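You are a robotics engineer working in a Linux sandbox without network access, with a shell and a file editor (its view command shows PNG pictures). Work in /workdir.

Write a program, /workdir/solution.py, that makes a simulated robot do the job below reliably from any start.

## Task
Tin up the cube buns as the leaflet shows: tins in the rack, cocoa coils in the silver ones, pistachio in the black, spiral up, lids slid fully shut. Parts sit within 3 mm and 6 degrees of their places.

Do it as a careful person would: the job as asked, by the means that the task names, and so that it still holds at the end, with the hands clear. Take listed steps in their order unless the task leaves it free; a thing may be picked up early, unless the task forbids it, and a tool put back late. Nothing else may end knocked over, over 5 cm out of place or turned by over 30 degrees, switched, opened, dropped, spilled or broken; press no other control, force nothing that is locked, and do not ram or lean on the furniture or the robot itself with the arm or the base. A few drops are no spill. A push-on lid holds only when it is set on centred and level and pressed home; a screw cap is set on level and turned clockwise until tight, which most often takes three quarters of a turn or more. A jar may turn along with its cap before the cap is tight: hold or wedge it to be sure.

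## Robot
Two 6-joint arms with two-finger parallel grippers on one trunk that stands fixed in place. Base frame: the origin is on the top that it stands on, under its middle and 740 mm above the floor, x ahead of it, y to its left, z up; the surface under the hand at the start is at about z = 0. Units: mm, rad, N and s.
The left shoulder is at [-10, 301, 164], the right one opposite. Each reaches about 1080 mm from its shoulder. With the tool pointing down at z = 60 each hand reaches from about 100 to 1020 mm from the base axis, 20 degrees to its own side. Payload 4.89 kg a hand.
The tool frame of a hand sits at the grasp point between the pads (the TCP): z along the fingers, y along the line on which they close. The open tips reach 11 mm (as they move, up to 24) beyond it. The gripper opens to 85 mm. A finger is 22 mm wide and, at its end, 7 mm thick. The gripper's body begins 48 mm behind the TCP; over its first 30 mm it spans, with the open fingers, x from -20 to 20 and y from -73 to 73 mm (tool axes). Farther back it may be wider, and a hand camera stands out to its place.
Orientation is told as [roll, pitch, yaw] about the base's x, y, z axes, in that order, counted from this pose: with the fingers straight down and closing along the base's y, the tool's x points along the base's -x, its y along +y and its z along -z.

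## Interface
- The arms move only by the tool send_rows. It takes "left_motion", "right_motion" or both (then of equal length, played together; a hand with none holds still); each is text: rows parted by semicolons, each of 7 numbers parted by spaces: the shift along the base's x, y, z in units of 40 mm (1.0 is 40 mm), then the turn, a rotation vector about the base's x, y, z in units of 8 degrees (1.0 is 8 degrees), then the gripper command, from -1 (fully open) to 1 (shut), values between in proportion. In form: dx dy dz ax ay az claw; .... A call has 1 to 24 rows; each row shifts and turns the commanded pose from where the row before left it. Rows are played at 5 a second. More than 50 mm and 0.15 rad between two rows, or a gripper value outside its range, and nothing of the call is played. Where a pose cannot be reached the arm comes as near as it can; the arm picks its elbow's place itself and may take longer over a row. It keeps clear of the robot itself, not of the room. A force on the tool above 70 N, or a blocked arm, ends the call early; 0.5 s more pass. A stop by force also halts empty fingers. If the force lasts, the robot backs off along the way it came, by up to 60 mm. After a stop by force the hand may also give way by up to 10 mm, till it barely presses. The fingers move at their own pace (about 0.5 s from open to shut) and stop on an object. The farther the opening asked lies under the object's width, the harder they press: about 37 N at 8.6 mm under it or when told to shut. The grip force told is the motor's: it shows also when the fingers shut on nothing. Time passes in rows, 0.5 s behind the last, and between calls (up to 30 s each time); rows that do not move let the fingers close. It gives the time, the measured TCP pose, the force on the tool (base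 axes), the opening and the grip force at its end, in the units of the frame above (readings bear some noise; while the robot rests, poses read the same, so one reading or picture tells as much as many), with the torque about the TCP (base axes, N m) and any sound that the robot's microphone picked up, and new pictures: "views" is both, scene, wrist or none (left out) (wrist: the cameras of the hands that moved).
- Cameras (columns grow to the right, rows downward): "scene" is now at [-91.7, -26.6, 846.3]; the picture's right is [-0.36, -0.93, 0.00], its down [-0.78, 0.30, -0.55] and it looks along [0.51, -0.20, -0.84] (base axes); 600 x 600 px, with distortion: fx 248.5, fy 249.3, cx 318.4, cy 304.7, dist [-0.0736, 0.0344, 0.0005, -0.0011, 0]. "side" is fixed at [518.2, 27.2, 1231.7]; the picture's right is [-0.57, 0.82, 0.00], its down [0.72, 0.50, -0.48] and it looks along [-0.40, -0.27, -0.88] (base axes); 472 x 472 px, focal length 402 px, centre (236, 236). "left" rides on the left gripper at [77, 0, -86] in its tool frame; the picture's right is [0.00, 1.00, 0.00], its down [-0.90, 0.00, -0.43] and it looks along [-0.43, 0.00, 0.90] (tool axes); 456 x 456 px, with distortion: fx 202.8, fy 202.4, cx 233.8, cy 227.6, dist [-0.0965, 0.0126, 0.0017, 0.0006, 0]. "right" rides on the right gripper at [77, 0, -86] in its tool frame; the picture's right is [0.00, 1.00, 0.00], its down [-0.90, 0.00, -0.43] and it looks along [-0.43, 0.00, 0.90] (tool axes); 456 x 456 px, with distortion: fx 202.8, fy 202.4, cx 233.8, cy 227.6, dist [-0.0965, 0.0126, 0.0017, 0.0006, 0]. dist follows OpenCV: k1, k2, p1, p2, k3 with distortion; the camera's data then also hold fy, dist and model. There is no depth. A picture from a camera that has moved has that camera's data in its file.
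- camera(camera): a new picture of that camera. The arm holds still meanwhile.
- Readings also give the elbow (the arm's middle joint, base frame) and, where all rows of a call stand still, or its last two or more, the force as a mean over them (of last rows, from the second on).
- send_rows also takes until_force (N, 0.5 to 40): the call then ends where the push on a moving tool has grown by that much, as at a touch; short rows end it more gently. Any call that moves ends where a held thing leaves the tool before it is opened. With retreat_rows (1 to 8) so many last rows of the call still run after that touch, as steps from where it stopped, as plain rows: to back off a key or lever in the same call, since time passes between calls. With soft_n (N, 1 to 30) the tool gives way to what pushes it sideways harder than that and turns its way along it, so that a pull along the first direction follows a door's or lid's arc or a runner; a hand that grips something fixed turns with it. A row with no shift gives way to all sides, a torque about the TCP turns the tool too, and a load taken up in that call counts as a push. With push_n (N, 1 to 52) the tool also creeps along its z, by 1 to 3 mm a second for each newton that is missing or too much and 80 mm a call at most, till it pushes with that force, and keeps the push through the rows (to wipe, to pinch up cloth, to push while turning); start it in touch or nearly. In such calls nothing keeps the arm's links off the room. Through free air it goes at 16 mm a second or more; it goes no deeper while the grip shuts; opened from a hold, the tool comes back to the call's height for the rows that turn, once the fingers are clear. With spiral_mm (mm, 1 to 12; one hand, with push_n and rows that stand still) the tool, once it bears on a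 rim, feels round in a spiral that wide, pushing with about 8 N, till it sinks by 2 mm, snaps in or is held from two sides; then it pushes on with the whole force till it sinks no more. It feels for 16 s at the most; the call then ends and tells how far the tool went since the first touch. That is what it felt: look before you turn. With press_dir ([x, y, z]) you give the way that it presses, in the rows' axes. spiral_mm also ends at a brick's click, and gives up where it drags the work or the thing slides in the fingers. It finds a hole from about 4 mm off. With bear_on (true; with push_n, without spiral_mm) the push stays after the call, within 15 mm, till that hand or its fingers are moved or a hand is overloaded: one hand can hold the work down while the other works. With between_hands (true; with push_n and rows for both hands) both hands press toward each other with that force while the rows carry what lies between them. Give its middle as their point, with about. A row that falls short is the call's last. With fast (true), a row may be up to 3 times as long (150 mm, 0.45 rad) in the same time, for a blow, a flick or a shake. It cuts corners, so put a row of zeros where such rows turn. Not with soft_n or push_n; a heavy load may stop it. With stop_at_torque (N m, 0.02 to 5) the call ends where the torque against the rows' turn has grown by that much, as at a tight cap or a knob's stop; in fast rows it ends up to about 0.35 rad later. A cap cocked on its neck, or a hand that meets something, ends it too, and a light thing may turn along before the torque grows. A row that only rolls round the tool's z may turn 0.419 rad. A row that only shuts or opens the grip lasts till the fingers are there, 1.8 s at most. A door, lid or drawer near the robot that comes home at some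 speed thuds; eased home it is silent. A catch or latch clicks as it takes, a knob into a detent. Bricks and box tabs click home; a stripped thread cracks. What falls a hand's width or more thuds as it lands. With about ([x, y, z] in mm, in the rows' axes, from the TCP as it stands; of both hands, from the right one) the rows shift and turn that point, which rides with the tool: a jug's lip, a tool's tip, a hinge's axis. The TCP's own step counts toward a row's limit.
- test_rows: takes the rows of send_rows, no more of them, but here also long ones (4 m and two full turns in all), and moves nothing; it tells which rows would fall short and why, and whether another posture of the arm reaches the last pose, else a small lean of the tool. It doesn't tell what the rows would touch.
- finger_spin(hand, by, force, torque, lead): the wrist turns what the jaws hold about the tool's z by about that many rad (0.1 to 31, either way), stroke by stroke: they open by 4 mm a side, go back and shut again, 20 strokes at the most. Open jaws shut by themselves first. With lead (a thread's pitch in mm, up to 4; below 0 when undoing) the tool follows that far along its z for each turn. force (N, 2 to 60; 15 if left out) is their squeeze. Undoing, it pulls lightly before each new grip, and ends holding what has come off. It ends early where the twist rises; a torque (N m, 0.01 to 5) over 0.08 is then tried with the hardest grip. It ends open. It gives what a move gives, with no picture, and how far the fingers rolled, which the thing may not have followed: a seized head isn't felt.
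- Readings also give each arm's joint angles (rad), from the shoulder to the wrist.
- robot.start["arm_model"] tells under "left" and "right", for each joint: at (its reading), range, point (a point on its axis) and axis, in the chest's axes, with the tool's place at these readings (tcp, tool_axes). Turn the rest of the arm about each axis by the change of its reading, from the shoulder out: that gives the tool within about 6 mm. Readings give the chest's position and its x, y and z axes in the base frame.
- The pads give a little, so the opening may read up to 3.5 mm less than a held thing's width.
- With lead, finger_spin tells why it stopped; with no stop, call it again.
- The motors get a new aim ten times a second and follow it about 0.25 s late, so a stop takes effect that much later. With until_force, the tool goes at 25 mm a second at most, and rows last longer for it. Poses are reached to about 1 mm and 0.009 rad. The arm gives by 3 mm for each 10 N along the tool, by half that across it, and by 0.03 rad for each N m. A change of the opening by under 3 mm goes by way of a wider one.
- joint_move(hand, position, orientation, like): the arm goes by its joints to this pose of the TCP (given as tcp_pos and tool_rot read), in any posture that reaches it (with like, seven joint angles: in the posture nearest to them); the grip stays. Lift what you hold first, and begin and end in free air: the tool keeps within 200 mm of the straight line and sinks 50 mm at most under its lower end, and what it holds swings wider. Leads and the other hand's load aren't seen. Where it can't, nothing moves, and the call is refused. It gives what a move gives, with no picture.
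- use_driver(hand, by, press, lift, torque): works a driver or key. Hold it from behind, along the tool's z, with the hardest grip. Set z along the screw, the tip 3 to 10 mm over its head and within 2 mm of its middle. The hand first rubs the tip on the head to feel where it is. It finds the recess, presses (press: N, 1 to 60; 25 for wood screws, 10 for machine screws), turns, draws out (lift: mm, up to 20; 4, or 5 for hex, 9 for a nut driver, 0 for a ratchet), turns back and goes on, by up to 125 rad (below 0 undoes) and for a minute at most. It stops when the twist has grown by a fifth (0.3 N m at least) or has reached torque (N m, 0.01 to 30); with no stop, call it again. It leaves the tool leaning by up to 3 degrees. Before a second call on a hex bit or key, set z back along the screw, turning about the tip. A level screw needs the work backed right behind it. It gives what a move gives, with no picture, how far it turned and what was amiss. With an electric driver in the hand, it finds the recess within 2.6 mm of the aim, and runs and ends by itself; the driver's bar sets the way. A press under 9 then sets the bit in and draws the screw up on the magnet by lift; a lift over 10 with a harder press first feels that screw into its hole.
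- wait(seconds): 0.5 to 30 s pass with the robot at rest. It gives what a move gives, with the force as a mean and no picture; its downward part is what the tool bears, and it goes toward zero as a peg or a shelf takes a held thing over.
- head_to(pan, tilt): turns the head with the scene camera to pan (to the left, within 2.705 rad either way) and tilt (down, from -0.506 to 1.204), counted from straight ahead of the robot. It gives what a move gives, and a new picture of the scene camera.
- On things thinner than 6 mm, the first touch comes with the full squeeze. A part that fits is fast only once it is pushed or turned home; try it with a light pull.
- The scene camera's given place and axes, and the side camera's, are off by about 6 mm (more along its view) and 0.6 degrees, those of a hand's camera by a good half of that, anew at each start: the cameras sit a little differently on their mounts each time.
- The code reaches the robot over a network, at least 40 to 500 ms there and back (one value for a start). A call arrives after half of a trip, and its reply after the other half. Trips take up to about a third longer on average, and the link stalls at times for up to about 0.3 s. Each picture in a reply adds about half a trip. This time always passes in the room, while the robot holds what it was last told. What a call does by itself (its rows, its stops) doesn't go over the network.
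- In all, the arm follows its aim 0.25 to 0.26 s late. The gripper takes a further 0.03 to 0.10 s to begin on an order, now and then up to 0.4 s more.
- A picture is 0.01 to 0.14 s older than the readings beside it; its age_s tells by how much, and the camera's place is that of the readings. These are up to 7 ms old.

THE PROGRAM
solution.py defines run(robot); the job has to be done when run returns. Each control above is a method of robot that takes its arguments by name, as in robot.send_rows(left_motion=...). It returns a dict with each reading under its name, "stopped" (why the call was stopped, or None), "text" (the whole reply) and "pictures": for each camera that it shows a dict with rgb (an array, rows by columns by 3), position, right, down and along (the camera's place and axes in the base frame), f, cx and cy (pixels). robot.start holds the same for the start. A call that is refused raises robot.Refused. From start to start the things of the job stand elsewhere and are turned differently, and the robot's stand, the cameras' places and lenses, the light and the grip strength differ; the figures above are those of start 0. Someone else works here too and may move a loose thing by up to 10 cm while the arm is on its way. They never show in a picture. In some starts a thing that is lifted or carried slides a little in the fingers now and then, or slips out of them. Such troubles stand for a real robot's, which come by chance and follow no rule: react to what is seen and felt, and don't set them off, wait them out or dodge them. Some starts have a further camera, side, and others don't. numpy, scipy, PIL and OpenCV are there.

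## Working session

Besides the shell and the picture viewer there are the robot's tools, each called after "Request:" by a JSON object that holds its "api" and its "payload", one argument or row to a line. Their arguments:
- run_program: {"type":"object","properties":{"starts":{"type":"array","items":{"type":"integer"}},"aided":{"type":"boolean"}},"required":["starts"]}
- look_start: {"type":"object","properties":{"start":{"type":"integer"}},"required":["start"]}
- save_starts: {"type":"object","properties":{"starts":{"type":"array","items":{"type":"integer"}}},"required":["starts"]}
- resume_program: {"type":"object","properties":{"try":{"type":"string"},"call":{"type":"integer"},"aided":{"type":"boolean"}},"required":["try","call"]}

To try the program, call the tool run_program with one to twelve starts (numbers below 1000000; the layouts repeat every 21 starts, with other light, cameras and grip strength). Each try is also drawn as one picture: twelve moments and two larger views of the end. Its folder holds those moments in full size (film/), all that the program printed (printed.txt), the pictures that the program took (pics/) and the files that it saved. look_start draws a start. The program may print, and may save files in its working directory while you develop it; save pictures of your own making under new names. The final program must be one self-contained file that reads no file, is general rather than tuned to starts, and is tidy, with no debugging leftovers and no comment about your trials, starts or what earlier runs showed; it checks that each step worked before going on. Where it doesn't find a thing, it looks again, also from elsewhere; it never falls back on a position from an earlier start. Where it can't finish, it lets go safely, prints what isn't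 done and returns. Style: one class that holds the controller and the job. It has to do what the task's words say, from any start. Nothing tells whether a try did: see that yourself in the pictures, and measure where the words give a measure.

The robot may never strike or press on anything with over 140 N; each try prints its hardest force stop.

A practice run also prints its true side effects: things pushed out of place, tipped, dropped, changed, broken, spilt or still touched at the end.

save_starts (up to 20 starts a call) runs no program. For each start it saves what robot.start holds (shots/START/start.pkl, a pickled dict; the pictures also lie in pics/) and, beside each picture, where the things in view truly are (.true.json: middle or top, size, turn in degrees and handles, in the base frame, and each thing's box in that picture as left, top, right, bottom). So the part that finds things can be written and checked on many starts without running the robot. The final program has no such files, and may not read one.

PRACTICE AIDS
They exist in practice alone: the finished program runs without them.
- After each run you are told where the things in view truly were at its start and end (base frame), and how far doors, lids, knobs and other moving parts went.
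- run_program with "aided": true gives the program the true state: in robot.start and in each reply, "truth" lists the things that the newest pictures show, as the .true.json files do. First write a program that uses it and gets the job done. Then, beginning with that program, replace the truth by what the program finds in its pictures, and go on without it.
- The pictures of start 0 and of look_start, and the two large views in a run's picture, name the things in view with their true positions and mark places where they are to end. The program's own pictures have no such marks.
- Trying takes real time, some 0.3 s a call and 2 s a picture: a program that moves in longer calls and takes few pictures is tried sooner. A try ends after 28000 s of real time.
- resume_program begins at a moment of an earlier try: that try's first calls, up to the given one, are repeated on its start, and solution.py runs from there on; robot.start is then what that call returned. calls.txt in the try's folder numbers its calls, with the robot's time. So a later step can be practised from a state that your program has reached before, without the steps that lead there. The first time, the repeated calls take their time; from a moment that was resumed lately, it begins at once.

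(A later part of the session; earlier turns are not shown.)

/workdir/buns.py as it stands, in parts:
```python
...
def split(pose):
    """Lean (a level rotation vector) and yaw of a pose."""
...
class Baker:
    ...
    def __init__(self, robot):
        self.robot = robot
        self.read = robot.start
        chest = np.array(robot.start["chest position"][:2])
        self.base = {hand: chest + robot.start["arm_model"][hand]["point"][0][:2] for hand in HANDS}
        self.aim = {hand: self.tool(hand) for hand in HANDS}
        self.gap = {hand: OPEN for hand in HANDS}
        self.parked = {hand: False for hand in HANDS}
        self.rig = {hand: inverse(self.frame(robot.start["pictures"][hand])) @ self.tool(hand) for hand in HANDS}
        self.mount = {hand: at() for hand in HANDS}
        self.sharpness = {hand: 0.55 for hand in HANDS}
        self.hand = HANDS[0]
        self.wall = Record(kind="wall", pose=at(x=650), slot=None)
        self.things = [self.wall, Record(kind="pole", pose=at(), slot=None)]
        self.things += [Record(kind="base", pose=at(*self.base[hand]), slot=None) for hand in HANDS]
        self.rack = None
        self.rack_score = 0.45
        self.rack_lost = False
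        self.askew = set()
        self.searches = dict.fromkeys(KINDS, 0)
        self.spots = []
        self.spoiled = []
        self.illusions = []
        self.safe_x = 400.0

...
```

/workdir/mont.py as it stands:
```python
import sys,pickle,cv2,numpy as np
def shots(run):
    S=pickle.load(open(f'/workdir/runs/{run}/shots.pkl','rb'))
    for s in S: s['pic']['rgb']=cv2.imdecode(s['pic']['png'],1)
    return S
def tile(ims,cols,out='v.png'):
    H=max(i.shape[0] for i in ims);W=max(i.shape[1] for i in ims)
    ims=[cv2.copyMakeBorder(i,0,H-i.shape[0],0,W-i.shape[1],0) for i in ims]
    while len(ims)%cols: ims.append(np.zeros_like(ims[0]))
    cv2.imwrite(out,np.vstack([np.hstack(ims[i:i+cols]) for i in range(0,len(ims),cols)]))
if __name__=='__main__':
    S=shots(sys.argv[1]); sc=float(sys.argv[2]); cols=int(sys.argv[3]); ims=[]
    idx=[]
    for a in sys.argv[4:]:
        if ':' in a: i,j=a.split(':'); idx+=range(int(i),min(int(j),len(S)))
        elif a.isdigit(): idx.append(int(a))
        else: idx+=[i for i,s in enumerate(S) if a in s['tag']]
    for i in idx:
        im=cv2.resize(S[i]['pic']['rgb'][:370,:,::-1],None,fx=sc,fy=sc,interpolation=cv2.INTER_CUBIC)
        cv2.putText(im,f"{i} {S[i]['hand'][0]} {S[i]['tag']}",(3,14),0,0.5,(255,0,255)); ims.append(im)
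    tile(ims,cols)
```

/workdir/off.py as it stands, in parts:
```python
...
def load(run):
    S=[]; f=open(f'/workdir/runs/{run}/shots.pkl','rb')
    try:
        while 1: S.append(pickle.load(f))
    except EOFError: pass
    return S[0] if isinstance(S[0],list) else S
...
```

Request:
{"api": "run_program", "payload": {
  "starts": [150,151,152,153,154,155,156,157,158,159,160,161]
}}

```text
start 150: the program ran to its end; ended at 626 s after 448 calls; force stops 0; side effects: none; picture: runs/028_start150/film.png
truly, at the start (base frame, mm): tin rack middle [259.0, 68.0, 15.0], turned -89.0 degrees; cube tin middle [114.0, 266.0, 28.0], turned 53.0 degrees; cocoa dough coil middle [131.0, 45.0, 14.0], turned -117.0 degrees; sliding lid middle [109.0, -49.0, 13.0], turned -175.0 degrees; cube tin middle [291.0, 438.0, 28.0], turned -46.0 degrees; pistachio dough coil middle [411.0, 158.0, 22.0], turned -156.0 degrees; sliding lid middle [198.0, -209.0, 13.0], turned -4.0 degrees; cube tin middle [465.0, 373.0, 28.0], turned -35.0 degrees; cocoa dough coil middle [116.0, 124.0, 14.0], turned -158.0 degrees; sliding lid middle [479.0, -260.0, 13.0], turned -77.0 degrees; cube tin middle [349.0, 320.0, 28.0], turned -121.0 degrees; pistachio dough coil middle [398.0, 35.0, 22.0], turned -173.0 degrees; sliding lid middle [340.0, -222.0, 13.0], turned 80.0 degrees; leaflet middle [585.0, 54.0, 133.0], turned -80.0 degrees; pastry board middle [376.0, 50.0, 4.0], turned -90.0 degrees
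truly, at the end (base frame, mm): tin rack middle [260.0, 68.0, 15.0], turned -89.0 degrees; cube tin middle [270.0, 24.0, 31.0], turned 91.0 degrees; cocoa dough coil middle [270.0, 23.0, 21.0], turned -115.0 degrees; sliding lid middle [273.0, -65.0, 67.0], turned -89.0 degrees; cube tin middle [272.0, -65.0, 31.0], turned -89.0 degrees; pistachio dough coil middle [272.0, -66.0, 21.0], turned -151.0 degrees; sliding lid middle [267.0, 201.0, 67.0], turned -89.0 degrees; cube tin middle [266.0, 201.0, 31.0], turned 91.0 degrees; cocoa dough coil middle [268.0, 199.0, 21.0], turned 172.0 degrees; sliding lid middle [269.0, 113.0, 67.0], turned -89.0 degrees; cube tin middle [268.0, 112.0, 31.0], turned -89.0 degrees; pistachio dough coil middle [268.0, 113.0, 21.0], turned -142.0 degrees; sliding lid middle [271.0, 24.0, 67.0], turned -89.0 degrees; pastry board middle [376.0, 50.0, 4.0], turned -90.0 degrees; leaflet middle [585.0, 54.0, 133.0], turned -80.0 degrees
All four buns are tinned up.

start 151: the program ran to its end; ended at 579 s after 442 calls; force stops 0; side effects: none; picture: runs/028_start151/film.png
truly, at the start (base frame, mm): tin rack middle [252.0, -50.0, 15.0], turned -90.0 degrees; cube tin middle [261.0, 196.0, 28.0], turned -82.0 degrees; cocoa dough coil middle [349.0, -166.0, 22.0], turned -68.0 degrees; sliding lid middle [70.0, -152.0, 13.0], turned 158.0 degrees; cube tin middle [170.0, 313.0, 28.0], turned -105.0 degrees; pistachio dough coil middle [426.0, 65.0, 22.0], turned -15.0 degrees; sliding lid middle [235.0, -362.0, 13.0], turned -45.0 degrees; cube tin middle [306.0, 324.0, 28.0], turned 3.0 degrees; cocoa dough coil middle [167.0, 222.0, 14.0], turned -76.0 degrees; sliding lid middle [386.0, -530.0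, 13.0], turned 5.0 degrees; cube tin middle [427.0, 231.0, 28.0], turned -78.0 degrees; pistachio dough coil middle [116.0, -22.0, 14.0], turned -113.0 degrees; sliding lid middle [386.0, -270.0, 13.0], turned 161.0 degrees; leaflet middle [620.0, -140.0, 133.0], turned -89.0 degrees; pastry board middle [389.0, -37.0, 4.0], turned -94.0 degrees
truly, at the end (base frame, mm): tin rack middle [252.0, -50.0, 15.0], turned -90.0 degrees; cube tin middle [262.0, 83.0, 31.0], turned -90.0 degrees; cocoa dough coil middle [262.0, 82.0, 21.0], turned -7.0 degrees; sliding lid middle [263.0, -5.0, 67.0], turned -90.0 degrees; cube tin middle [262.0, -181.0, 31.0], turned -91.0 degrees; pistachio dough coil middle [262.0, -6.0, 21.0], turned 14.0 degrees; sliding lid middle [263.0, -181.0, 67.0], turned -91.0 degrees; cube tin middle [262.0, -93.0, 31.0], turned 90.0 degrees; cocoa dough coil middle [261.0, -94.0, 21.0], turned -77.0 degrees; sliding lid middle [263.0, -92.0, 67.0], turned -90.0 degrees; cube tin middle [262.0, -6.0, 31.0], turned -90.0 degrees; pistachio dough coil middle [262.0, -180.0, 21.0], turned -179.0 degrees; sliding lid middle [263.0, 83.0, 67.0], turned -90.0 degrees; pastry board middle [389.0, -37.0, 4.0], turned -94.0 degrees; leaflet middle [620.0, -140.0, 133.0], turned -89.0 degrees
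All four buns are tinned up.

start 152: the program ran to its end; ended at 511 s after 463 calls; force stops 0; side effects: none; picture: runs/028_start152/film.png
truly, at the start (base frame, mm): tin rack middle [252.0, -50.0, 15.0], turned -90.0 degrees; cube tin middle [245.0, 206.0, 28.0], turned -75.0 degrees; cocoa dough coil middle [154.0, -88.0, 14.0], turned 162.0 degrees; sliding lid middle [256.0, -340.0, 13.0], turned -92.0 degrees; cube tin middle [242.0, 315.0, 28.0], turned -95.0 degrees; pistachio dough coil middle [428.0, -197.0, 19.0], turned 145.0 degrees; sliding lid middle [44.0, -284.0, 13.0], turned -158.0 degrees; cube tin middle [73.0, 268.0, 28.0], turned 20.0 degrees; cocoa dough coil middle [78.0, -165.0, 14.0], turned 41.0 degrees; sliding lid middle [423.0, -402.0, 13.0], turned -4.0 degrees; cube tin middle [347.0, 187.0, 28.0], turned 176.0 degrees; pistachio dough coil middle [395.0, 31.0, 22.0], turned -55.0 degrees; sliding lid middle [360.0, -302.0, 13.0], turned -71.0 degrees; leaflet middle [588.0, 56.0, 133.0], turned -87.0 degrees; pastry board middle [405.0, -39.0, 4.0], turned -84.0 degrees
truly, at the end (base frame, mm): tin rack middle [252.0, -50.0, 15.0], turned -90.0 degrees; cube tin middle [262.0, 82.0, 31.0], turned -90.0 degrees; cocoa dough coil middle [261.0, 81.0, 21.0], turned -135.0 degrees; sliding lid middle [263.0, -7.0, 67.0], turned -90.0 degrees; cube tin middle [262.0, -183.0, 31.0], turned -90.0 degrees; pistachio dough coil middle [262.0, -7.0, 21.0], turned -154.0 degrees; sliding lid middle [263.0, -183.0, 67.0], turned -90.0 degrees; cube tin middle [262.0, -94.0, 31.0], turned 90.0 degrees; cocoa dough coil middle [262.0, -94.0, 21.0], turned 44.0 degrees; sliding lid middle [263.0, -94.0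, 67.0], turned -90.0 degrees; cube tin middle [262.0, -7.0, 31.0], turned -90.0 degrees; pistachio dough coil middle [262.0, -183.0, 21.0], turned -21.0 degrees; sliding lid middle [263.0, 82.0, 67.0], turned -90.0 degrees; pastry board middle [405.0, -39.0, 4.0], turned -84.0 degrees
All four buns are tinned up.

start 153: the program ran to its end; ended at 667 s after 500 calls; force stops 0; side effects: none; picture: runs/028_start153/film.png
truly, at the start (base frame, mm): tin rack middle [248.0, -154.0, 15.0], turned -89.0 degrees; cube tin middle [225.0, 108.0, 28.0], turned 65.0 degrees; cocoa dough coil middle [194.0, -496.0, 14.0], turned -74.0 degrees; sliding lid middle [300.0, -414.0, 13.0], turned 121.0 degrees; cube tin middle [92.0, 240.0, 28.0], turned 167.0 degrees; pistachio dough coil middle [73.0, -268.0, 14.0], turned -123.0 degrees; sliding lid middle [223.0, -621.0, 13.0], turned -35.0 degrees; cube tin middle [422.0, 68.0, 28.0], turned 8.0 degrees; cocoa dough coil middle [440.0, -235.0, 22.0], turned 165.0 degrees; sliding lid middle [343.0, -576.0, 13.0], turned -149.0 degrees; cube tin middle [417.0, 205.0, 28.0], turned -53.0 degrees; pistachio dough coil middle [464.0, -309.0, 22.0], turned 30.0 degrees; sliding lid middle [408.0, -458.0, 13.0], turned -125.0 degrees; brownie pack middle [146.0, -885.0, 9.0], turned -4.0 degrees; pastry board middle [415.0, -196.0, 4.0], turned -73.0 degrees; leaflet middle [630.0, -192.0, 133.0], turned -89.0 degrees
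truly, at the end (base frame, mm): tin rack middle [249.0, -154.0, 15.0], turned -89.0 degrees; cube tin middle [258.0, -21.0, 31.0], turned 91.0 degrees; cocoa dough coil middle [258.0, -199.0, 21.0], turned 16.0 degrees; sliding lid middle [260.0, -198.0, 67.0], turned -90.0 degrees; cube tin middle [260.0, -285.0, 31.0], turned -90.0 degrees; pistachio dough coil middle [260.0, -286.0, 21.0], turned -153.0 degrees; sliding lid middle [261.0, -284.0, 67.0], turned -90.0 degrees; cube tin middle [259.0, -198.0, 31.0], turned -90.0 degrees; cocoa dough coil middle [257.0, -21.0, 21.0], turned -74.0 degrees; sliding lid middle [259.0, -20.0, 67.0], turned -89.0 degrees; cube tin middle [258.0, -109.0, 31.0], turned -90.0 degrees; pistachio dough coil middle [260.0, -109.0, 21.0], turned 98.0 degrees; sliding lid middle [259.0, -109.0, 67.0], turned -90.0 degrees; pastry board middle [415.0, -196.0, 4.0], turned -73.0 degrees; leaflet middle [630.0, -192.0, 133.0], turned -89.0 degrees
Trouble with a tin: the fingers did not close on the part
All four buns are tinned up.

start 154: the program ran to its end; ended at 737 s after 485 calls; force stops 0; side effects: none; picture: runs/028_start154/film.png
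truly, at the start (base frame, mm): tin rack middle [252.0, 50.0, 15.0], turned -90.0 degrees; cube tin middle [92.0, 287.0, 28.0], turned 50.0 degrees; cocoa dough coil middle [438.0, -148.0, 14.0], turned -147.0 degrees; sliding lid middle [129.0, -200.0, 13.0], turned 140.0 degrees; cube tin middle [361.0, 410.0, 28.0], turned -42.0 degrees; pistachio dough coil middle [444.0, 106.0, 14.0], turned -28.0 degrees; sliding lid middle [172.0, -335.0, 13.0], turned -160.0 degrees; cube tin middle [190.0, 396.0, 28.0], turned -30.0 degrees; cocoa dough coil middle [344.0, -51.0, 22.0], turned 37.0 degrees; sliding lid middle [468.0, -392.0, 13.0], turned -122.0 degrees; cube tin middle [448.0, 282.0, 28.0], turned 176.0 degrees; pistachio dough coil middle [143.0, -83.0, 14.0], turned -130.0 degrees; sliding lid middle [289.0, -232.0, 13.0], turned 131.0 degrees; leaflet middle [610.0, 63.0, 133.0], turned -86.0 degrees; pastry board middle [376.0, 50.0, 4.0], turned -90.0 degrees
truly, at the end (base frame, mm): tin rack middle [252.0, 50.0, 15.0], turned -90.0 degrees; cube tin middle [262.0, 6.0, 31.0], turned 90.0 degrees; cocoa dough coil middle [262.0, 183.0, 21.0], turned -114.0 degrees; sliding lid middle [263.0, 7.0, 67.0], turned -90.0 degrees; cube tin middle [262.0, -83.0, 31.0], turned -90.0 degrees; pistachio dough coil middle [263.0, 94.0, 21.0], turned 3.0 degrees; sliding lid middle [263.0, -83.0, 67.0], turned -90.0 degrees; cube tin middle [262.0, 183.0, 31.0], turned -90.0 degrees; cocoa dough coil middle [261.0, 5.0, 21.0], turned 92.0 degrees; sliding lid middle [263.0, 94.0, 67.0], turned -90.0 degrees; cube tin middle [262.0, 94.0, 31.0], turned -90.0 degrees; pistachio dough coil middle [262.0, -83.0, 21.0], turned -159.0 degrees; sliding lid middle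 [263.0, 183.0, 67.0], turned -90.0 degrees; pastry board middle [376.0, 50.0, 4.0], turned -90.0 degrees; leaflet middle [610.0, 63.0, 133.0], turned -86.0 degrees
Trouble with a tin: the held thing left the tool
All four buns are tinned up.

start 155: the program ran to its end; ended at 801 s after 647 calls; force stops 0; side effects: none; picture: runs/028_start155/film.png
truly, at the start (base frame, mm): tin rack middle [231.0, -373.0, 15.0], turned -85.0 degrees; cube tin middle [91.0, -229.0, 28.0], turned 9.0 degrees; cocoa dough coil middle [344.0, -104.0, 14.0], turned -132.0 degrees; sliding lid middle [145.0, -643.0, 13.0], turned 128.0 degrees; cube tin middle [120.0, 47.0, 28.0], turned -46.0 degrees; pistachio dough coil middle [420.0, -554.0, 14.0], turned 107.0 degrees; sliding lid middle [468.0, -660.0, 13.0], turned -103.0 degrees; cube tin middle [463.0, 10.0, 28.0], turned -119.0 degrees; cocoa dough coil middle [357.0, -284.0, 22.0], turned -47.0 degrees; sliding lid middle [350.0, -718.0, 13.0], turned 150.0 degrees; cube tin middle [200.0, -90.0, 28.0], turned 59.0 degrees; pistachio dough coil middle [426.0, -433.0, 19.0], turned 72.0 degrees; sliding lid middle [332.0, -610.0, 13.0], turned -176.0 degrees; leaflet middle [580.0, -280.0, 133.0], turned -89.0 degrees; brownie pack middle [146.0, -1085.0, 9.0], turned -4.0 degrees; drying board middle [406.0, 165.0, 10.0], turned -90.0 degrees
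truly, at the end (base frame, mm): tin rack middle [231.0, -373.0, 15.0], turned -86.0 degrees; cube tin middle [244.0, -417.0, 31.0], turned -86.0 degrees; cocoa dough coil middle [230.0, -242.0, 21.0], turned -102.0 degrees; sliding lid middle [231.0, -242.0, 67.0], turned -85.0 degrees; cube tin middle [237.0, -328.0, 31.0], turned 94.0 degrees; pistachio dough coil middle [237.0, -328.0, 21.0], turned -96.0 degrees; sliding lid middle [238.0, -328.0, 67.0], turned -86.0 degrees; cube tin middle [231.0, -242.0, 31.0], turned -86.0 degrees; cocoa dough coil middle [244.0, -417.0, 21.0], turned -76.0 degrees; sliding lid middle [245.0, -417.0, 67.0], turned -86.0 degrees; cube tin middle [251.0, -505.0, 31.0], turned -86.0 degrees; pistachio dough coil middle [251.0, -506.0, 21.0], turned -46.0 degrees; sliding lid middle [252.0, -505.0, 67.0], turned -86.0 degrees; pastry board middle [384.0, -333.0, 4.0], turned -94.0 degrees; leaflet middle [580.0, -280.0, 133.0], turned -89.0 degrees
Trouble with a tin: the tin does not go into its pocket
Trouble with a lid: the lid does not slide on
All four buns are tinned up.

start 156: the program ran to its end; ended at 690 s after 473 calls; force stops 0; side effects: none; picture: runs/028_start156/film.png
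truly, at the start (base frame, mm): tin rack middle [270.0, 14.0, 15.0], turned -90.0 degrees; cube tin middle [251.0, 328.0, 28.0], turned -25.0 degrees; cocoa dough coil middle [392.0, 128.0, 22.0], turned 134.0 degrees; sliding lid middle [200.0, -249.0, 13.0], turned 176.0 degrees; cube tin middle [140.0, 238.0, 28.0], turned 173.0 degrees; pistachio dough coil middle [104.0, 71.0, 14.0], turned -20.0 degrees; sliding lid middle [246.0, -350.0, 13.0], turned -118.0 degrees; cube tin middle [357.0, 404.0, 28.0], turned 12.0 degrees; cocoa dough coil middle [534.0, 403.0, 14.0], turned -101.0 degrees; sliding lid middle [408.0, -340.0, 13.0], turned 143.0 degrees; cube tin middle [423.0, 306.0, 28.0], turned 66.0 degrees; pistachio dough coil middle [90.0, -35.0, 14.0], turned 42.0 degrees; sliding lid middle [414.0, -148.0, 13.0], turned -43.0 degrees; docker frame middle [406.0, 572.0, 24.0], turned -180.0 degrees; drying board middle [406.0, 565.0, 10.0], turned -90.0 degrees; docker handle middle [264.0, 576.0, 12.0], turned -87.0 degrees
truly, at the end (base frame, mm): tin rack middle [271.0, 14.0, 15.0], turned -90.0 degrees; cube tin middle [281.0, -29.0, 31.0], turned -90.0 degrees; cocoa dough coil middle [281.0, 146.0, 21.0], turned 159.0 degrees; sliding lid middle [282.0, -29.0, 67.0], turned -90.0 degrees; cube tin middle [281.0, -118.0, 31.0], turned -90.0 degrees; pistachio dough coil middle [281.0, 58.0, 21.0], turned 43.0 degrees; sliding lid middle [282.0, 146.0, 67.0], turned -90.0 degrees; cube tin middle [281.0, 147.0, 31.0], turned 90.0 degrees; cocoa dough coil middle [281.0, -29.0, 21.0], turned -97.0 degrees; sliding lid middle [282.0, 59.0, 67.0], turned -90.0 degrees; cube tin middle [281.0, 59.0, 31.0], turned 90.0 degrees; sliding lid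 middle [282.0, -118.0, 67.0], turned -90.0 degrees; pastry board middle [396.0, 77.0, 4.0], turned -90.0 degrees; leaflet middle [608.0, 139.0, 133.0], turned -87.0 degrees
Trouble with a lid: the fingers did not close on the part
All four buns are tinned up.

start 157: the program ran to its end; ended at 663 s after 539 calls; force stops 0; side effects: none; picture: runs/028_start157/film.png
truly, at the start (base frame, mm): tin rack middle [129.0, 8.0, 15.0], turned -88.0 degrees; cube tin middle [386.0, 369.0, 28.0], turned 93.0 degrees; cocoa dough coil middle [409.0, 183.0, 22.0], turned 142.0 degrees; sliding lid middle [263.0, -107.0, 13.0], turned 113.0 degrees; cube tin middle [217.0, 249.0, 28.0], turned 166.0 degrees; pistachio dough coil middle [415.0, -114.0, 14.0], turned 137.0 degrees; sliding lid middle [174.0, -332.0, 13.0], turned 109.0 degrees; cube tin middle [406.0, 468.0, 28.0], turned -164.0 degrees; cocoa dough coil middle [455.0, 84.0, 22.0], turned 129.0 degrees; sliding lid middle [317.0, -220.0, 13.0], turned 165.0 degrees; cube tin middle [216.0, 338.0, 28.0], turned -98.0 degrees; pistachio dough coil middle [237.0, 166.0, 14.0], turned -6.0 degrees; sliding lid middle [260.0, 53.0, 13.0], turned 37.0 degrees; leaflet middle [609.0, 62.0, 133.0], turned -90.0 degrees; pastry board middle [416.0, 151.0, 4.0], turned -84.0 degrees; brownie pack middle [146.0, -635.0, 9.0], turned -4.0 degrees
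truly, at the end (base frame, mm): tin rack middle [130.0, 9.0, 15.0], turned -88.0 degrees; cube tin middle [136.0, 142.0, 31.0], turned 92.0 degrees; cocoa dough coil middle [137.0, 141.0, 21.0], turned 138.0 degrees; sliding lid middle [137.0, 142.0, 67.0], turned -88.0 degrees; cube tin middle [144.0, -122.0, 31.0], turned -88.0 degrees; pistachio dough coil middle [145.0, -122.0, 21.0], turned 165.0 degrees; sliding lid middle [143.0, -34.0, 67.0], turned -88.0 degrees; cube tin middle [142.0, -35.0, 31.0], turned -88.0 degrees; cocoa dough coil middle [142.0, -36.0, 21.0], turned 134.0 degrees; sliding lid middle [145.0, -121.0, 67.0], turned -88.0 degrees; cube tin middle [139.0, 54.0, 31.0], turned -88.0 degrees; pistachio dough coil middle [139.0, 54.0, 21.0], turned 29.0 degrees; sliding lid middle [140.0, 54.0, 67.0], turned -88.0 degrees; pastry board middle [416.0, 151.0, 4.0], turned -84.0 degrees; leaflet middle [609.0, 62.0, 133.0], turned -90.0 degrees
Trouble with a lid: the held thing left the tool
Trouble with a lid: the lid does not slide on
All four buns are tinned up.

start 158: the program ran to its end; ended at 731 s after 545 calls; force stops 0; side effects: none; picture: runs/028_start158/film.png
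truly, at the start (base frame, mm): tin rack middle [255.0, 50.0, 15.0], turned -89.0 degrees; cube tin middle [72.0, 287.0, 28.0], turned -112.0 degrees; cocoa dough coil middle [349.0, -304.0, 14.0], turned 97.0 degrees; sliding lid middle [186.0, -359.0, 13.0], turned 125.0 degrees; cube tin middle [184.0, 477.0, 28.0], turned 125.0 degrees; pistachio dough coil middle [422.0, 106.0, 22.0], turned -42.0 degrees; sliding lid middle [114.0, -97.0, 13.0], turned 136.0 degrees; cube tin middle [330.0, 332.0, 28.0], turned -27.0 degrees; cocoa dough coil middle [108.0, 38.0, 14.0], turned 104.0 degrees; sliding lid middle [59.0, -204.0, 13.0], turned 22.0 degrees; cube tin middle [139.0, 165.0, 28.0], turned -26.0 degrees; pistachio dough coil middle [438.0, -150.0, 14.0], turned 74.0 degrees; sliding lid middle [254.0, -210.0, 13.0], turned -101.0 degrees; leaflet middle [610.0, 6.0, 133.0], turned -86.0 degrees; pastry board middle [398.0, 62.0, 4.0], turned -96.0 degrees
truly, at the end (base frame, mm): tin rack middle [255.0, 50.0, 15.0], turned -89.0 degrees; cube tin middle [264.0, 182.0, 31.0], turned -90.0 degrees; cocoa dough coil middle [265.0, 7.0, 21.0], turned 98.0 degrees; sliding lid middle [265.0, 182.0, 67.0], turned -90.0 degrees; cube tin middle [266.0, -81.0, 31.0], turned 91.0 degrees; pistachio dough coil middle [266.0, -82.0, 21.0], turned -70.0 degrees; sliding lid middle [265.0, 94.0, 67.0], turned -89.0 degrees; cube tin middle [265.0, 6.0, 31.0], turned -89.0 degrees; cocoa dough coil middle [264.0, 183.0, 21.0], turned -159.0 degrees; sliding lid middle [266.0, 6.0, 67.0], turned -89.0 degrees; cube tin middle [264.0, 95.0, 31.0], turned -89.0 degrees; pistachio dough coil middle [264.0, 95.0, 21.0], turned 62.0 degrees; sliding lid middle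 [267.0, -81.0, 67.0], turned -89.0 degrees; pastry board middle [398.0, 62.0, 4.0], turned -96.0 degrees; leaflet middle [610.0, 6.0, 133.0], turned -86.0 degrees; docker handle middle [264.0, 576.0, 12.0], turned -87.0 degrees
Trouble with a tin: the fingers did not close on the part
All four buns are tinned up.

start 159: the program ran to its end; ended at 573 s after 492 calls; force stops 0; side effects: none; picture: runs/028_start159/film.png
truly, at the start (base frame, mm): tin rack middle [248.0, -138.0, 15.0], turned -90.0 degrees; cube tin middle [242.0, 118.0, 28.0], turned 14.0 degrees; cocoa dough coil middle [375.0, -159.0, 22.0], turned 71.0 degrees; sliding lid middle [254.0, -554.0, 13.0], turned 12.0 degrees; cube tin middle [487.0, 122.0, 28.0], turned 8.0 degrees; pistachio dough coil middle [261.0, -446.0, 14.0], turned 79.0 degrees; sliding lid middle [33.0, -258.0, 13.0], turned 1.0 degrees; cube tin middle [181.0, 220.0, 28.0], turned -60.0 degrees; cocoa dough coil middle [392.0, -337.0, 22.0], turned -105.0 degrees; sliding lid middle [137.0, -257.0, 13.0], turned 8.0 degrees; cube tin middle [377.0, 122.0, 28.0], turned -84.0 degrees; pistachio dough coil middle [426.0, 25.0, 14.0], turned -107.0 degrees; sliding lid middle [91.0, -154.0, 13.0], turned 127.0 degrees; leaflet middle [603.0, -182.0, 133.0], turned -82.0 degrees; pastry board middle [391.0, -231.0, 4.0], turned -83.0 degrees
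truly, at the end (base frame, mm): tin rack middle [249.0, -138.0, 15.0], turned -90.0 degrees; cube tin middle [258.0, -7.0, 31.0], turned 90.0 degrees; cocoa dough coil middle [258.0, -183.0, 21.0], turned 102.0 degrees; sliding lid middle [259.0, -8.0, 67.0], turned -90.0 degrees; cube tin middle [258.0, -94.0, 31.0], turned 90.0 degrees; pistachio dough coil middle [259.0, -272.0, 21.0], turned 139.0 degrees; sliding lid middle [260.0, -271.0, 67.0], turned -90.0 degrees; cube tin middle [259.0, -183.0, 31.0], turned -90.0 degrees; cocoa dough coil middle [257.0, -7.0, 21.0], turned -37.0 degrees; sliding lid middle [260.0, -182.0, 67.0], turned -90.0 degrees; cube tin middle [259.0, -271.0, 31.0], turned -90.0 degrees; pistachio dough coil middle [258.0, -95.0, 21.0], turned -75.0 degrees; sliding lid middle [260.0, -94.0, 67.0], turned -90.0 degrees; pastry board middle [391.0, -231.0, 4.0], turned -83.0 degrees; leaflet middle [603.0, -182.0, 133.0], turned -82.0 degrees
Trouble with a tin: the held thing left the tool
All four buns are tinned up.

start 160: the program ran to its end; ended at 817 s after 625 calls; force stops 0; side effects: none; picture: runs/028_start160/film.png
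truly, at the start (base frame, mm): tin rack middle [252.0, 50.0, 15.0], turned -90.0 degrees; cube tin middle [101.0, 96.0, 28.0], turned -80.0 degrees; cocoa dough coil middle [371.0, -13.0, 22.0], turned -67.0 degrees; sliding lid middle [142.0, -206.0, 13.0], turned -28.0 degrees; cube tin middle [139.0, 223.0, 28.0], turned -105.0 degrees; pistachio dough coil middle [404.0, -161.0, 18.0], turned 59.0 degrees; sliding lid middle [439.0, -283.0, 13.0], turned -17.0 degrees; cube tin middle [468.0, 416.0, 28.0], turned -2.0 degrees; cocoa dough coil middle [421.0, 239.0, 14.0], turned -38.0 degrees; sliding lid middle [256.0, -420.0, 13.0], turned 167.0 degrees; cube tin middle [247.0, 376.0, 28.0], turned -143.0 degrees; pistachio dough coil middle [413.0, 333.0, 14.0], turned 96.0 degrees; sliding lid middle [257.0, -221.0, 13.0], turned -24.0 degrees; leaflet middle [588.0, 122.0, 133.0], turned -90.0 degrees; pastry board middle [407.0, 5.0, 4.0], turned -81.0 degrees; brownie pack middle [146.0, -685.0, 9.0], turned -4.0 degrees
truly, at the end (base frame, mm): tin rack middle [252.0, 50.0, 15.0], turned -90.0 degrees; cube tin middle [262.0, 182.0, 31.0], turned -90.0 degrees; cocoa dough coil middle [261.0, 7.0, 21.0], turned -91.0 degrees; sliding lid middle [263.0, 94.0, 67.0], turned -90.0 degrees; cube tin middle [262.0, 94.0, 31.0], turned 90.0 degrees; pistachio dough coil middle [261.0, 94.0, 21.0], turned 64.0 degrees; sliding lid middle [263.0, -82.0, 67.0], turned -90.0 degrees; cube tin middle [262.0, 7.0, 31.0], turned -90.0 degrees; sliding lid middle [263.0, 182.0, 67.0], turned -90.0 degrees; cube tin middle [262.0, -81.0, 31.0], turned -90.0 degrees; sliding lid middle [263.0, 6.0, 67.0], turned -90.0 degrees; docker handle middle [264.0, 576.0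, 12.0], turned -87.0 degrees; pastry board middle [407.0, 5.0, 4.0], turned -81.0 degrees; drying board middle [406.0, 565.0, 10.0], turned -90.0 degrees; leaflet middle [588.0, 122.0, 133.0], turned -90.0 degrees; docker frame middle [406.0, 572.0, 24.0], turned -180.0 degrees
Trouble with a tin: the part has slipped
Trouble with a tin: the held thing left the tool
Trouble with a lid: the lid does not slide on
All four buns are tinned up.

start 161: the program ran to its end; ended at 619 s after 462 calls; force stops 0; side effects: none; picture: runs/028_start161/film.png
truly, at the start (base frame, mm): tin rack middle [212.0, -91.0, 15.0], turned -90.0 degrees; cube tin middle [40.0, 99.0, 28.0], turned -160.0 degrees; cocoa dough coil middle [162.0, 199.0, 14.0], turned 150.0 degrees; sliding lid middle [334.0, -329.0, 13.0], turned 112.0 degrees; cube tin middle [66.0, 273.0, 28.0], turned -125.0 degrees; pistachio dough coil middle [-1.0, -245.0, 14.0], turned -125.0 degrees; sliding lid middle [216.0, -390.0, 13.0], turned -91.0 degrees; cube tin middle [369.0, 269.0, 28.0], turned -153.0 degrees; cocoa dough coil middle [306.0, 34.0, 22.0], turned -23.0 degrees; sliding lid middle [97.0, -189.0, 13.0], turned 154.0 degrees; cube tin middle [94.0, -75.0, 28.0], turned 85.0 degrees; pistachio dough coil middle [400.0, -94.0, 14.0], turned -16.0 degrees; sliding lid middle [325.0, -510.0, 13.0], turned -98.0 degrees; leaflet middle [542.0, -159.0, 133.0], turned -90.0 degrees; pastry board middle [326.0, -100.0, 4.0], turned -90.0 degrees
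truly, at the end (base frame, mm): tin rack middle [212.0, -91.0, 15.0], turned -90.0 degrees; cube tin middle [222.0, -135.0, 31.0], turned -90.0 degrees; cocoa dough coil middle [220.0, -134.0, 21.0], turned 151.0 degrees; sliding lid middle [223.0, -45.0, 67.0], turned -90.0 degrees; cube tin middle [221.0, -222.0, 31.0], turned 90.0 degrees; pistachio dough coil middle [222.0, -223.0, 21.0], turned -149.0 degrees; sliding lid middle [222.0, -222.0, 67.0], turned -90.0 degrees; cube tin middle [222.0, 41.0, 31.0], turned -90.0 degrees; cocoa dough coil middle [222.0, 40.0, 21.0], turned 36.0 degrees; sliding lid middle [223.0, 41.0, 67.0], turned -90.0 degrees; cube tin middle [222.0, -46.0, 31.0], turned 90.0 degrees; pistachio dough coil middle [222.0, -46.0, 21.0], turned 13.0 degrees; sliding lid middle [222.0, -135.0, 67.0], turned -90.0 degrees; pastry board middle [326.0, -100.0, 4.0], turned -90.0 degrees; leaflet middle [542.0, -159.0, 133.0], turned -90.0 degrees
Trouble with a tin: the fingers did not close on the part
All four buns are tinned up.
```

View /workdir/runs/028_start160/film.png

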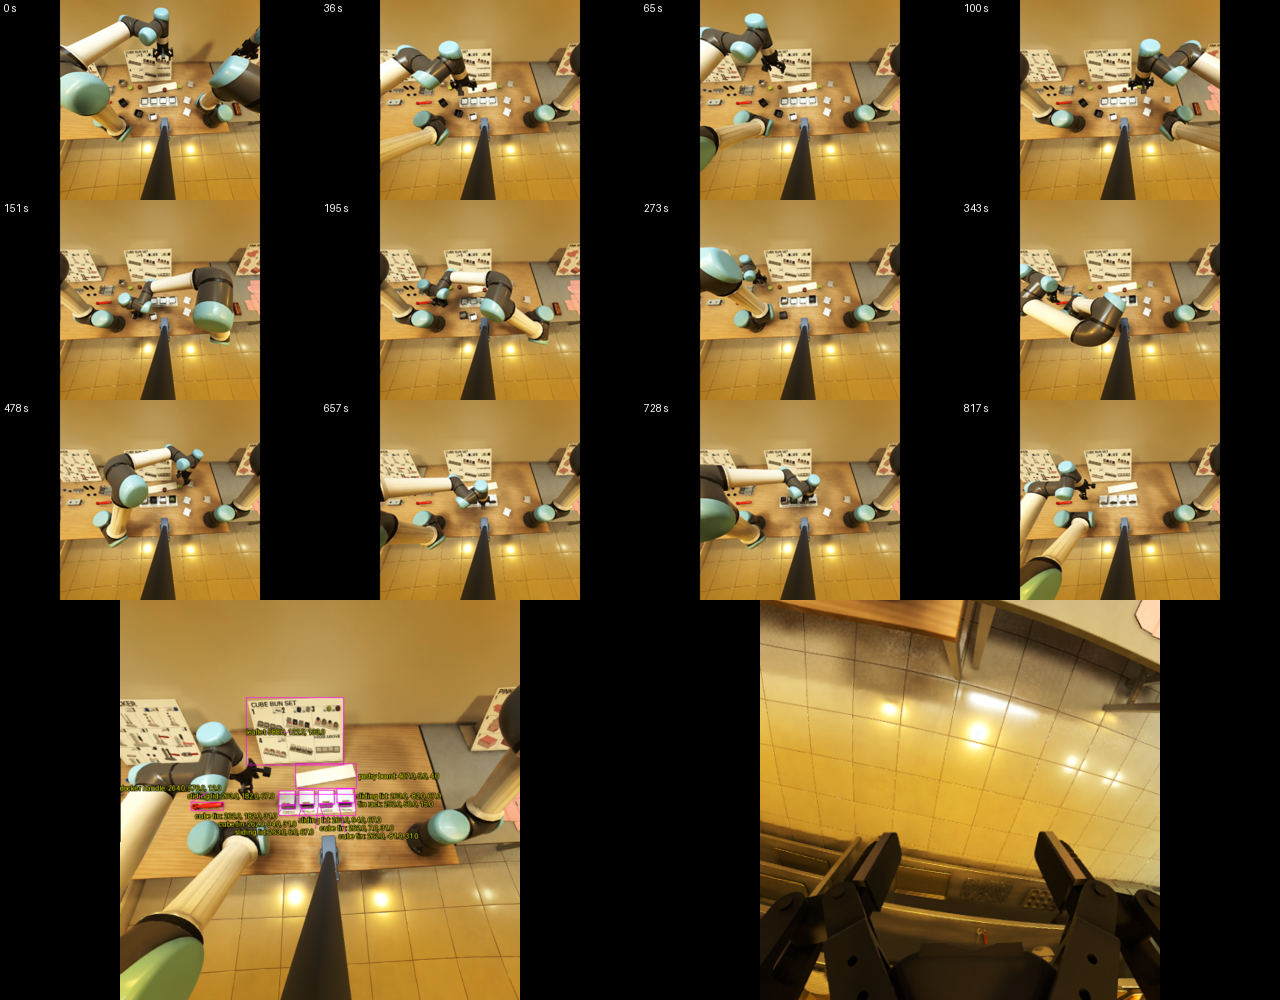

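```bash
cd /workdir; ls runs/028_start160 runs/028_start160/film; ls runs/028_start160/pics | head -20; ls runs/028_start160/pics | wc -l; cat runs/028_start160/printed.txt; head -20 runs/028_start160/calls.txt; cat off.py; cat dev.py; cat chaos.py
```

```text
runs/028_start160:
calls.txt
film
film.png
pics
printed.txt
solution.py

runs/028_start160/film:
00_0s.png
01_36s.png
02_65s.png
03_100s.png
04_151s.png
05_195s.png
06_273s.png
07_343s.png
08_478s.png
09_657s.png
10_728s.png
11_817s.png
000_left.json
000_left.png
000_right.json
000_right.png
000_scene.json
000_scene.png
000_side.json
000_side.png
010_left.json
010_left.png
014_left.json
014_left.png
018_left.json
018_left.png
021_left.json
021_left.png
024_left.json
024_left.png
028_left.json
028_left.png
250
Trouble with a tin: the part has slipped
Trouble with a tin: the held thing left the tool
Trouble with a lid: the lid does not slide on
All four buns are tinned up.
1 0.2 s test_rows
2 1.3 s send_rows
3 1.5 s test_rows
4 2.4 s send_rows
5 4.3 s send_rows
6 8.7 s send_rows
7 8.9 s test_rows
8 13.2 s send_rows
9 13.5 s camera
10 13.8 s test_rows
11 16.5 s send_rows
12 16.7 s camera
13 17.1 s test_rows
14 19.6 s send_rows
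15 19.8 s camera
16 20.1 s test_rows
17 22.1 s send_rows
18 22.3 s camera
19 22.6 s test_rows
20 24.6 s send_rows
import sys,pickle,json,time,glob
from buns import *
import buns
from mont import tile
from dev import P,NAME
np.set_printoptions(suppress=True,precision=2,linewidth=190)
CAM=at(77,0,-86); CAM[:3,:3]=np.array([[0,1,0],[-0.9023,0,-0.4311],[-0.4311,0,0.9023]]).T
def load(run):
    S=[]; f=open(f'/workdir/runs/{run}/shots.pkl','rb')
    try:
        while 1: S.append(pickle.load(f))
    except EOFError: pass
    return S[0] if isinstance(S[0],list) else S
class Fake:
    Refused=ValueError
    def __init__(s,n=0): s.start=pickle.load(open(f'/workdir/shots/{n}/start.pkl','rb'))
    def camera(s,camera): return dict(pictures={camera:s.pic})
    def test_rows(s,**k): return dict(text='')
def baker(shot=None,n=0):
    e=Baker(Fake(n)); e.rig={h:inverse(CAM) for h in HANDS}
    if shot and 'mount' in shot:
        e.mount=dict(shot['mount']); e.sharpness=dict(shot['sharp']); e.rig=shot['rig']; e.things=[Record(**t) for t in shot['things']]
        e.rack=(e.parts('rack')+[None])[0]
    return e
def mkview(e,s):
    p=dict(s['pic']); p['rgb']=cv2.imdecode(p['png'],1); e.robot.pic=p; e.hand=s['hand']
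    e.read=dict(e.read); e.read[e.hand+'_joint angles']=s['read'].get(e.hand+'_joint angles',[0]); e.read[e.hand+'_gripper_width']=s['read'].get(e.hand+'_gripper_width',85)
    v=e.look(); v.tag=s['tag']; v.truth=s.get('truth') or s['read'].get('truth'); v.rgb=p['rgb']; return v
def draw(e,v,things,sc=2,crop=None,gamma=1,text=''):
    im=v.rgb[:,:,::-1].copy()
    if gamma!=1: im=(255*(im/255.)**gamma).astype(np.uint8)
    o=np.zeros(2)
    if crop:
        c=e.pixels(v,centre(things[0])); o=np.clip(c-crop,0,456-2*crop).astype(int); im=im[o[1]:o[1]+2*crop,o[0]:o[0]+2*crop]
    else: im=im[:370]
    im=cv2.resize(im,None,fx=sc,fy=sc,interpolation=cv2.INTER_CUBIC)
    for t in things:
        if t.kind not in MIDDLE: continue
        m,h=e.visible(t,v)
        for a,b in zip(m-h*.5,m+h*.5):
            q=(e.pixels(v,np.array([a,b]))-o+.5)*sc-.5
            cv2.line(im,tuple((q[0]*16).astype(int)),tuple((q[1]*16).astype(int)),(255,80,0),1,cv2.LINE_AA,4)
    cv2.putText(im,text,(3,14),0,.5,(255,0,255))
    return im
if __name__=='__main__':
    S=load(sys.argv[1]); sc=float(sys.argv[2]); cols=int(sys.argv[3]); idx=[]; ims=[]
    for a in sys.argv[4:]:
        if ':' in a: i,j=a.split(':'); idx+=range(int(i),min(int(j),len(S)))
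        elif a.isdigit(): idx.append(int(a))
        else: idx+=[i for i,s in enumerate(S) if a in s['tag']]
    for i in idx:
        e=baker(S[min(i+1,len(S)-1)]); ims.append(draw(e,mkview(e,S[i]),[] if 'plain' in sys.argv else e.things,sc,text=f"{i} {S[i]['hand'][0]} {S[i]['tag']}"))
    tile(ims,cols)
"""Logging wrapper for development runs."""
import sys; sys.path.insert(0,'/workdir')
import importlib.util, pickle, time, traceback, shutil, os
from buns import *
import buns
cv2.setNumThreads(1)
np.set_printoptions(suppress=True,precision=1,linewidth=200)
NAME={'tin':'cube tin','coil':'dough coil','lid':'sliding lid','rack':'tin rack','leaflet':'leaflet'}
def P(p): return f"({p[0,3]:.1f},{p[1,3]:.1f},{p[2,3]:.1f} y{split(p)[1]:.0f} t{tilt(p):.0f})"
class Proxy:
    def __init__(s,robot,dev): s.r=robot; s.d=dev; s.start=robot.start; s.Refused=robot.Refused
    def __getattr__(s,k): return getattr(s.r,k)
    def camera(s,camera):
        r=s.r.camera(camera=camera); p=dict(r['pictures'][camera]); p['png']=cv2.imencode('.png',p.pop('rgb'))[1]
        s.d.truth=r.get('truth',[])
        st=[f.name for f in traceback.extract_stack() if f.filename.endswith('buns.py')]
        tag=next((n for n in st[::-1] if n not in('look','look_from','look_round')),'')
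        pickle.dump(dict(tag=tag,hand=camera,pic=p,truth=s.d.truth,read={k:v for k,v in s.d.read.items() if k not in('pictures','text','truth')},
            things=[dict(vars(t)) for t in s.d.things],mount=dict(s.d.mount),sharp=dict(s.d.sharpness),rig=s.d.rig),s.d.sf); s.d.sf.flush()
        s.d.n+=1
        return r
class Dev(Baker):
    n=0; truth=[]; depth=0; lastfit=0
    def __init__(s,robot):
        s.f=open('log.txt','w'); s.sf=open('shots.pkl','wb'); super().__init__(Proxy(robot,s))
    def log(s,*a): print(f"{s.read.get('time',0):.0f} #{s.n}",*a,file=s.f,flush=True)
    def err(s,part):
        c=[t for t in s.truth if NAME[part.kind] in t['name']]
        if not c: return ''
        m=apply(part.pose,(0,0,{'tin':28,'coil':13.7,'lid':12.7,'rack':15}[part.kind]))
        t=min(c,key=lambda t:size(m-t['centre'])); return f"ERR{m-t['centre']} tilt{t['tilt']}"
    def fit(s,*a,**k):
        s.lastfit=super().fit(*a,**k); return s.lastfit
    def fit_best(s,*a,**k):
        s.lastfit=super().fit_best(*a,**k); return s.lastfit
    def follow(s,*a,**k):
        why=super().follow(*a,**k)
        if why:
            st=[f.name for f in traceback.extract_stack() if f.filename.endswith('buns.py')]
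            s.log('    stop',st[-2:],why[:60],s.tool(s.hand)[:3,3],'F',np.array(s.read[s.hand+'_contact_force']),'w',s.width(),[v for k,v in s.read.items() if 'out of reach' in k])
        return why
    def explore(s):
        super().explore()
        s.log('EXPLORED sharp',s.sharpness,'mount',[np.r_[change(at(),m)] for m in s.mount.values()],'safe_x',round(s.safe_x),'spots',len(s.spots),'leaflets',[P(t.pose) for t in s.parts('leaflet')],'rack',P(s.rack.pose),'cpu',round(time.process_time()))
    def discover(s,kind,*a,**k):
        old=s.parts(kind); t0=time.process_time(); super().discover(kind,*a,**k)
        s.log('  discover',kind,[f"{P(p.pose)} s{p.sort} q{p.score:.2f} l{p.light:.1f} {s.err(p) if len(old)>2 else ''}" for p in s.parts(kind) if not any(p is o for o in old)],'cpu',round(time.process_time()-t0,1))
    def choose(s,kind):
        t0=time.process_time(); p=super().choose(kind)
        if p: s.log('PLAN',kind,P(p.part.pose),'->',p.slot if p.slot is not None else P(p.goal),p.hand,'lean %.0f/%.0f'%(tilt(p.pick@DOWN),tilt(p.place@DOWN)),'w',p.grip.width,'cost',round(p.cost),'cpu',round(time.process_time()-t0,1))
        else: s.log('NO PLAN',kind)
        return p
    def locate(s,*a,**k):
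        s.lastloc=super().locate(*a,**k); return s.lastloc
    def inspect(s,plan):
        b=plan.part.pose; r=super().inspect(plan); s.log('  inspect' if r else '  INSPECT FAILED',f'{s.lastloc:.2f} {s.lastfit:.2f}',P(plan.part.pose),change(b,plan.part.pose)[0],s.err(plan.part)); return r
    def follow_rack(s,views,within=0.0):
        s.pre=s.lastfit; b=s.rack.pose; s.lastfit=-1; r=super().follow_rack(views,within); s.rk=f"rack q{s.lastfit:.2f} {change(b,s.rack.pose)[0][:2]}"; return r
    def check_hold(s,plan):
        s.rk=''; s.pre=None
        try: super().check_hold(plan)
        finally:
            d=change(inverse(plan.grip.pose),inverse(s.tool(s.hand))@plan.part.pose)
            s.log('  hold q%.2f'%(s.pre or s.lastfit),*d,'w',s.width(),s.rk,s.err(plan.part),'tin '+s.err(s.filling('tin',plan.slot)) if plan.part.kind=='lid' else '')
    def verify(s,part,slot):
        r=super().verify(part,slot); ref=s.rack.pose@SLOTS[slot] if part.kind=='tin' else s.filling('tin',slot).pose
        s.log('  verify' if r and part.slot is not None else '  VERIFY FAILED',part.kind,r,'q%.2f'%s.lastfit,*change(at(),inverse(ref)@part.pose),s.rk,s.err(part)); return r
    def nudge(s,*a): s.log('  nudge'); return super().nudge(*a)
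    def content(s,tin,views):
        s.lastfit=-1; c=super().content(tin,views)
        if c: s.log('  content' if c.slot is not None else '  CONTENT ASKEW',c.sort,'q%.2f'%s.lastfit,(inverse(tin.pose)@c.pose)[:2,3],s.err(c),'tin',s.err(tin))
        return c
    def bed(s,slot):
        r=super().bed(slot)
        if not s.filling('coil',slot): s.log('  BED',slot,r,s.askew)
        return r
    def pour(s,plan): s.log('POUR',P(plan.goal),plan.hand,'lean %.0f/%.0f'%(tilt(plan.pick@DOWN),tilt(plan.place@DOWN)),'cost',round(plan.cost)); return super().pour(plan)
    def regain_rack(s): s.log('REGAIN RACK'); super().regain_rack(); s.log('  rack',P(s.rack.pose),s.rack_score,s.err(s.rack))
    def step(s):
        try: return super().step()
        except Exception as e: s.log('STEP ERROR',repr(e)); raise
    def seek(s,kind,point):
        s.log('SEEK',kind,point); super().seek(kind,point)
        s.log('  truth',[(t['centre'],t['tilt']) for t in s.truth if NAME[kind] in t['name'] and size(np.subtract(t['centre'],point)[:2])<200])
    def back_out(s,plan): s.log('BACK OUT holding',s.holding(plan),sys.exc_info()[1]); return super().back_out(plan)
    def work(s):
        try: super().work()
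        except Exception: s.log(traceback.format_exc()); raise
        finally: s.log('END cpu',round(time.process_time()))
def run(robot): Dev(robot).work()
"""Practice only: drops parts on purpose to exercise the recovery steps."""
from dev import *
class Chaos(Dev):
    MODE='tumble'; PROB=0.5; PER=2
    def __init__(s,robot):
        super().__init__(robot)
        s.rng=np.random.default_rng(int(abs(robot.start['left_tcp_pos'][0]*10+robot.start['right_tcp_pos'][1]*1000)+1e4*abs(robot.start['pictures']['left']['cx'])))
        s.left=dict.fromkeys(KINDS,s.PER)
    def grasp(s,plan):
        super().grasp(plan)
        k=plan.part.kind
        if plan.slot is None or not s.left[k] or s.rng.random()>s.PROB or getattr(s,'pouring',0): return
        s.left[k]-=1; mode=s.MODE if isinstance(s.MODE,str) else s.rng.choice(s.MODE)
        if mode=='tumble':
            here=s.aim[s.hand]; up=at(z=25)@here; s.follow(up)
            for _ in range(10):
                a=s.rng.uniform(45,110)*s.rng.choice([-1,1]); ax=np.array([[0,1,0],[0,1,0],[1,0,0]][s.rng.integers(3)])
                g=up@turned(*a*ax)
                if np.isfinite(s.strain(s.hand,g,OPEN,[plan.part],10)) and 'fall short' not in s.robot.test_rows(**{s.hand+'_motion':';'.join(s.rows([g],4000,180))})['text']: break
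            else: return
            s.follow(g); s.follow(gap=OPEN,rest=2); s.follow(up); s.log('CHAOS tumble',k,round(a),ax)
        else:
            goal=at_height(s.aim_at(plan,y=20*(k=='lid')),s.high(plan))
            if mode=='near': goal=at(*s.rng.normal(0,14,2))@goal
            path=s.route(goal,s.high(plan)); n=len(path) if mode=='near' else int(s.rng.integers(max(1,len(path)-5),len(path)+1))
            s.follow(*path[:n]); s.follow(*path[n:n+1],gap=OPEN); s.log('CHAOS drop',k,mode,s.tool(s.hand)[:3,3])
        raise RuntimeError(LOST)
    def pouring_plans(s,slot): s.pouring=1; return super().pouring_plans(slot)
    def choose(s,kind): s.pouring=0; return super().choose(kind)
```

```bash
cd /workdir; cat mont.py; cat runs/028_start160/pics/010_left.json | head -40; cat > fin.py <<'E'
"""Montage of the last picture of each slot before its lid goes on (top view, rectified) for unaided runs: fin.py RUN x y [RUN x y ...]"""
import sys,glob,json,cv2,numpy as np
rows=[]
a=sys.argv[1:]
for run,x,y in zip(a[::3],a[1::3],a[2::3]):
    x,y=float(x),float(y); ims=[]
    for f in sorted(glob.glob(f'runs/{run}/pics/*.json')):
        if 'scene' in f or 'side' in f: continue
        j=json.load(open(f)); p=np.array(j['position'])
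        if np.hypot(p[0]-x,p[1]-y)<200 and p[2]<300: ims.append(f[:-4]+'png')
    ims=ims[-18:-6]
    t=[cv2.putText(cv2.imread(f)[40:340,78:378].copy(),run[-3:]+' '+f.split('/')[-1][:5],(3,14),0,.5,(255,0,255)) for f in ims]
    rows+=[np.hstack(t[:6]),np.hstack(t[6:])]
cv2.imwrite('v.png',np.vstack(rows))
E
python fin.py 028_start156 281 14 028_start160 262 50
```

```text
import sys,pickle,cv2,numpy as np
def shots(run):
    S=pickle.load(open(f'/workdir/runs/{run}/shots.pkl','rb'))
    for s in S: s['pic']['rgb']=cv2.imdecode(s['pic']['png'],1)
    return S
def tile(ims,cols,out='v.png'):
    H=max(i.shape[0] for i in ims);W=max(i.shape[1] for i in ims)
    ims=[cv2.copyMakeBorder(i,0,H-i.shape[0],0,W-i.shape[1],0) for i in ims]
    while len(ims)%cols: ims.append(np.zeros_like(ims[0]))
    cv2.imwrite(out,np.vstack([np.hstack(ims[i:i+cols]) for i in range(0,len(ims),cols)]))
if __name__=='__main__':
    S=shots(sys.argv[1]); sc=float(sys.argv[2]); cols=int(sys.argv[3]); ims=[]
    idx=[]
    for a in sys.argv[4:]:
        if ':' in a: i,j=a.split(':'); idx+=range(int(i),min(int(j),len(S)))
        elif a.isdigit(): idx.append(int(a))
        else: idx+=[i for i,s in enumerate(S) if a in s['tag']]
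    for i in idx:
        im=cv2.resize(S[i]['pic']['rgb'][:370,:,::-1],None,fx=sc,fy=sc,interpolation=cv2.INTER_CUBIC)
        cv2.putText(im,f"{i} {S[i]['hand'][0]} {S[i]['tag']}",(3,14),0,0.5,(255,0,255)); ims.append(im)
    tile(ims,cols)
{"position": [206.2, 684.9, 394.2], "right": [-0.4995, 0.8663, -0.0009], "down": [0.7812, 0.4508, 0.4318], "along": [0.3745, 0.2151, -0.902], "f": 202.8, "cx": 233.8, "cy": 227.6, "fy": 202.4, "dist": [-0.0965, 0.0126, 0.0017, 0.0006, 0], "model": "radial", "age_s": 0.032}
```

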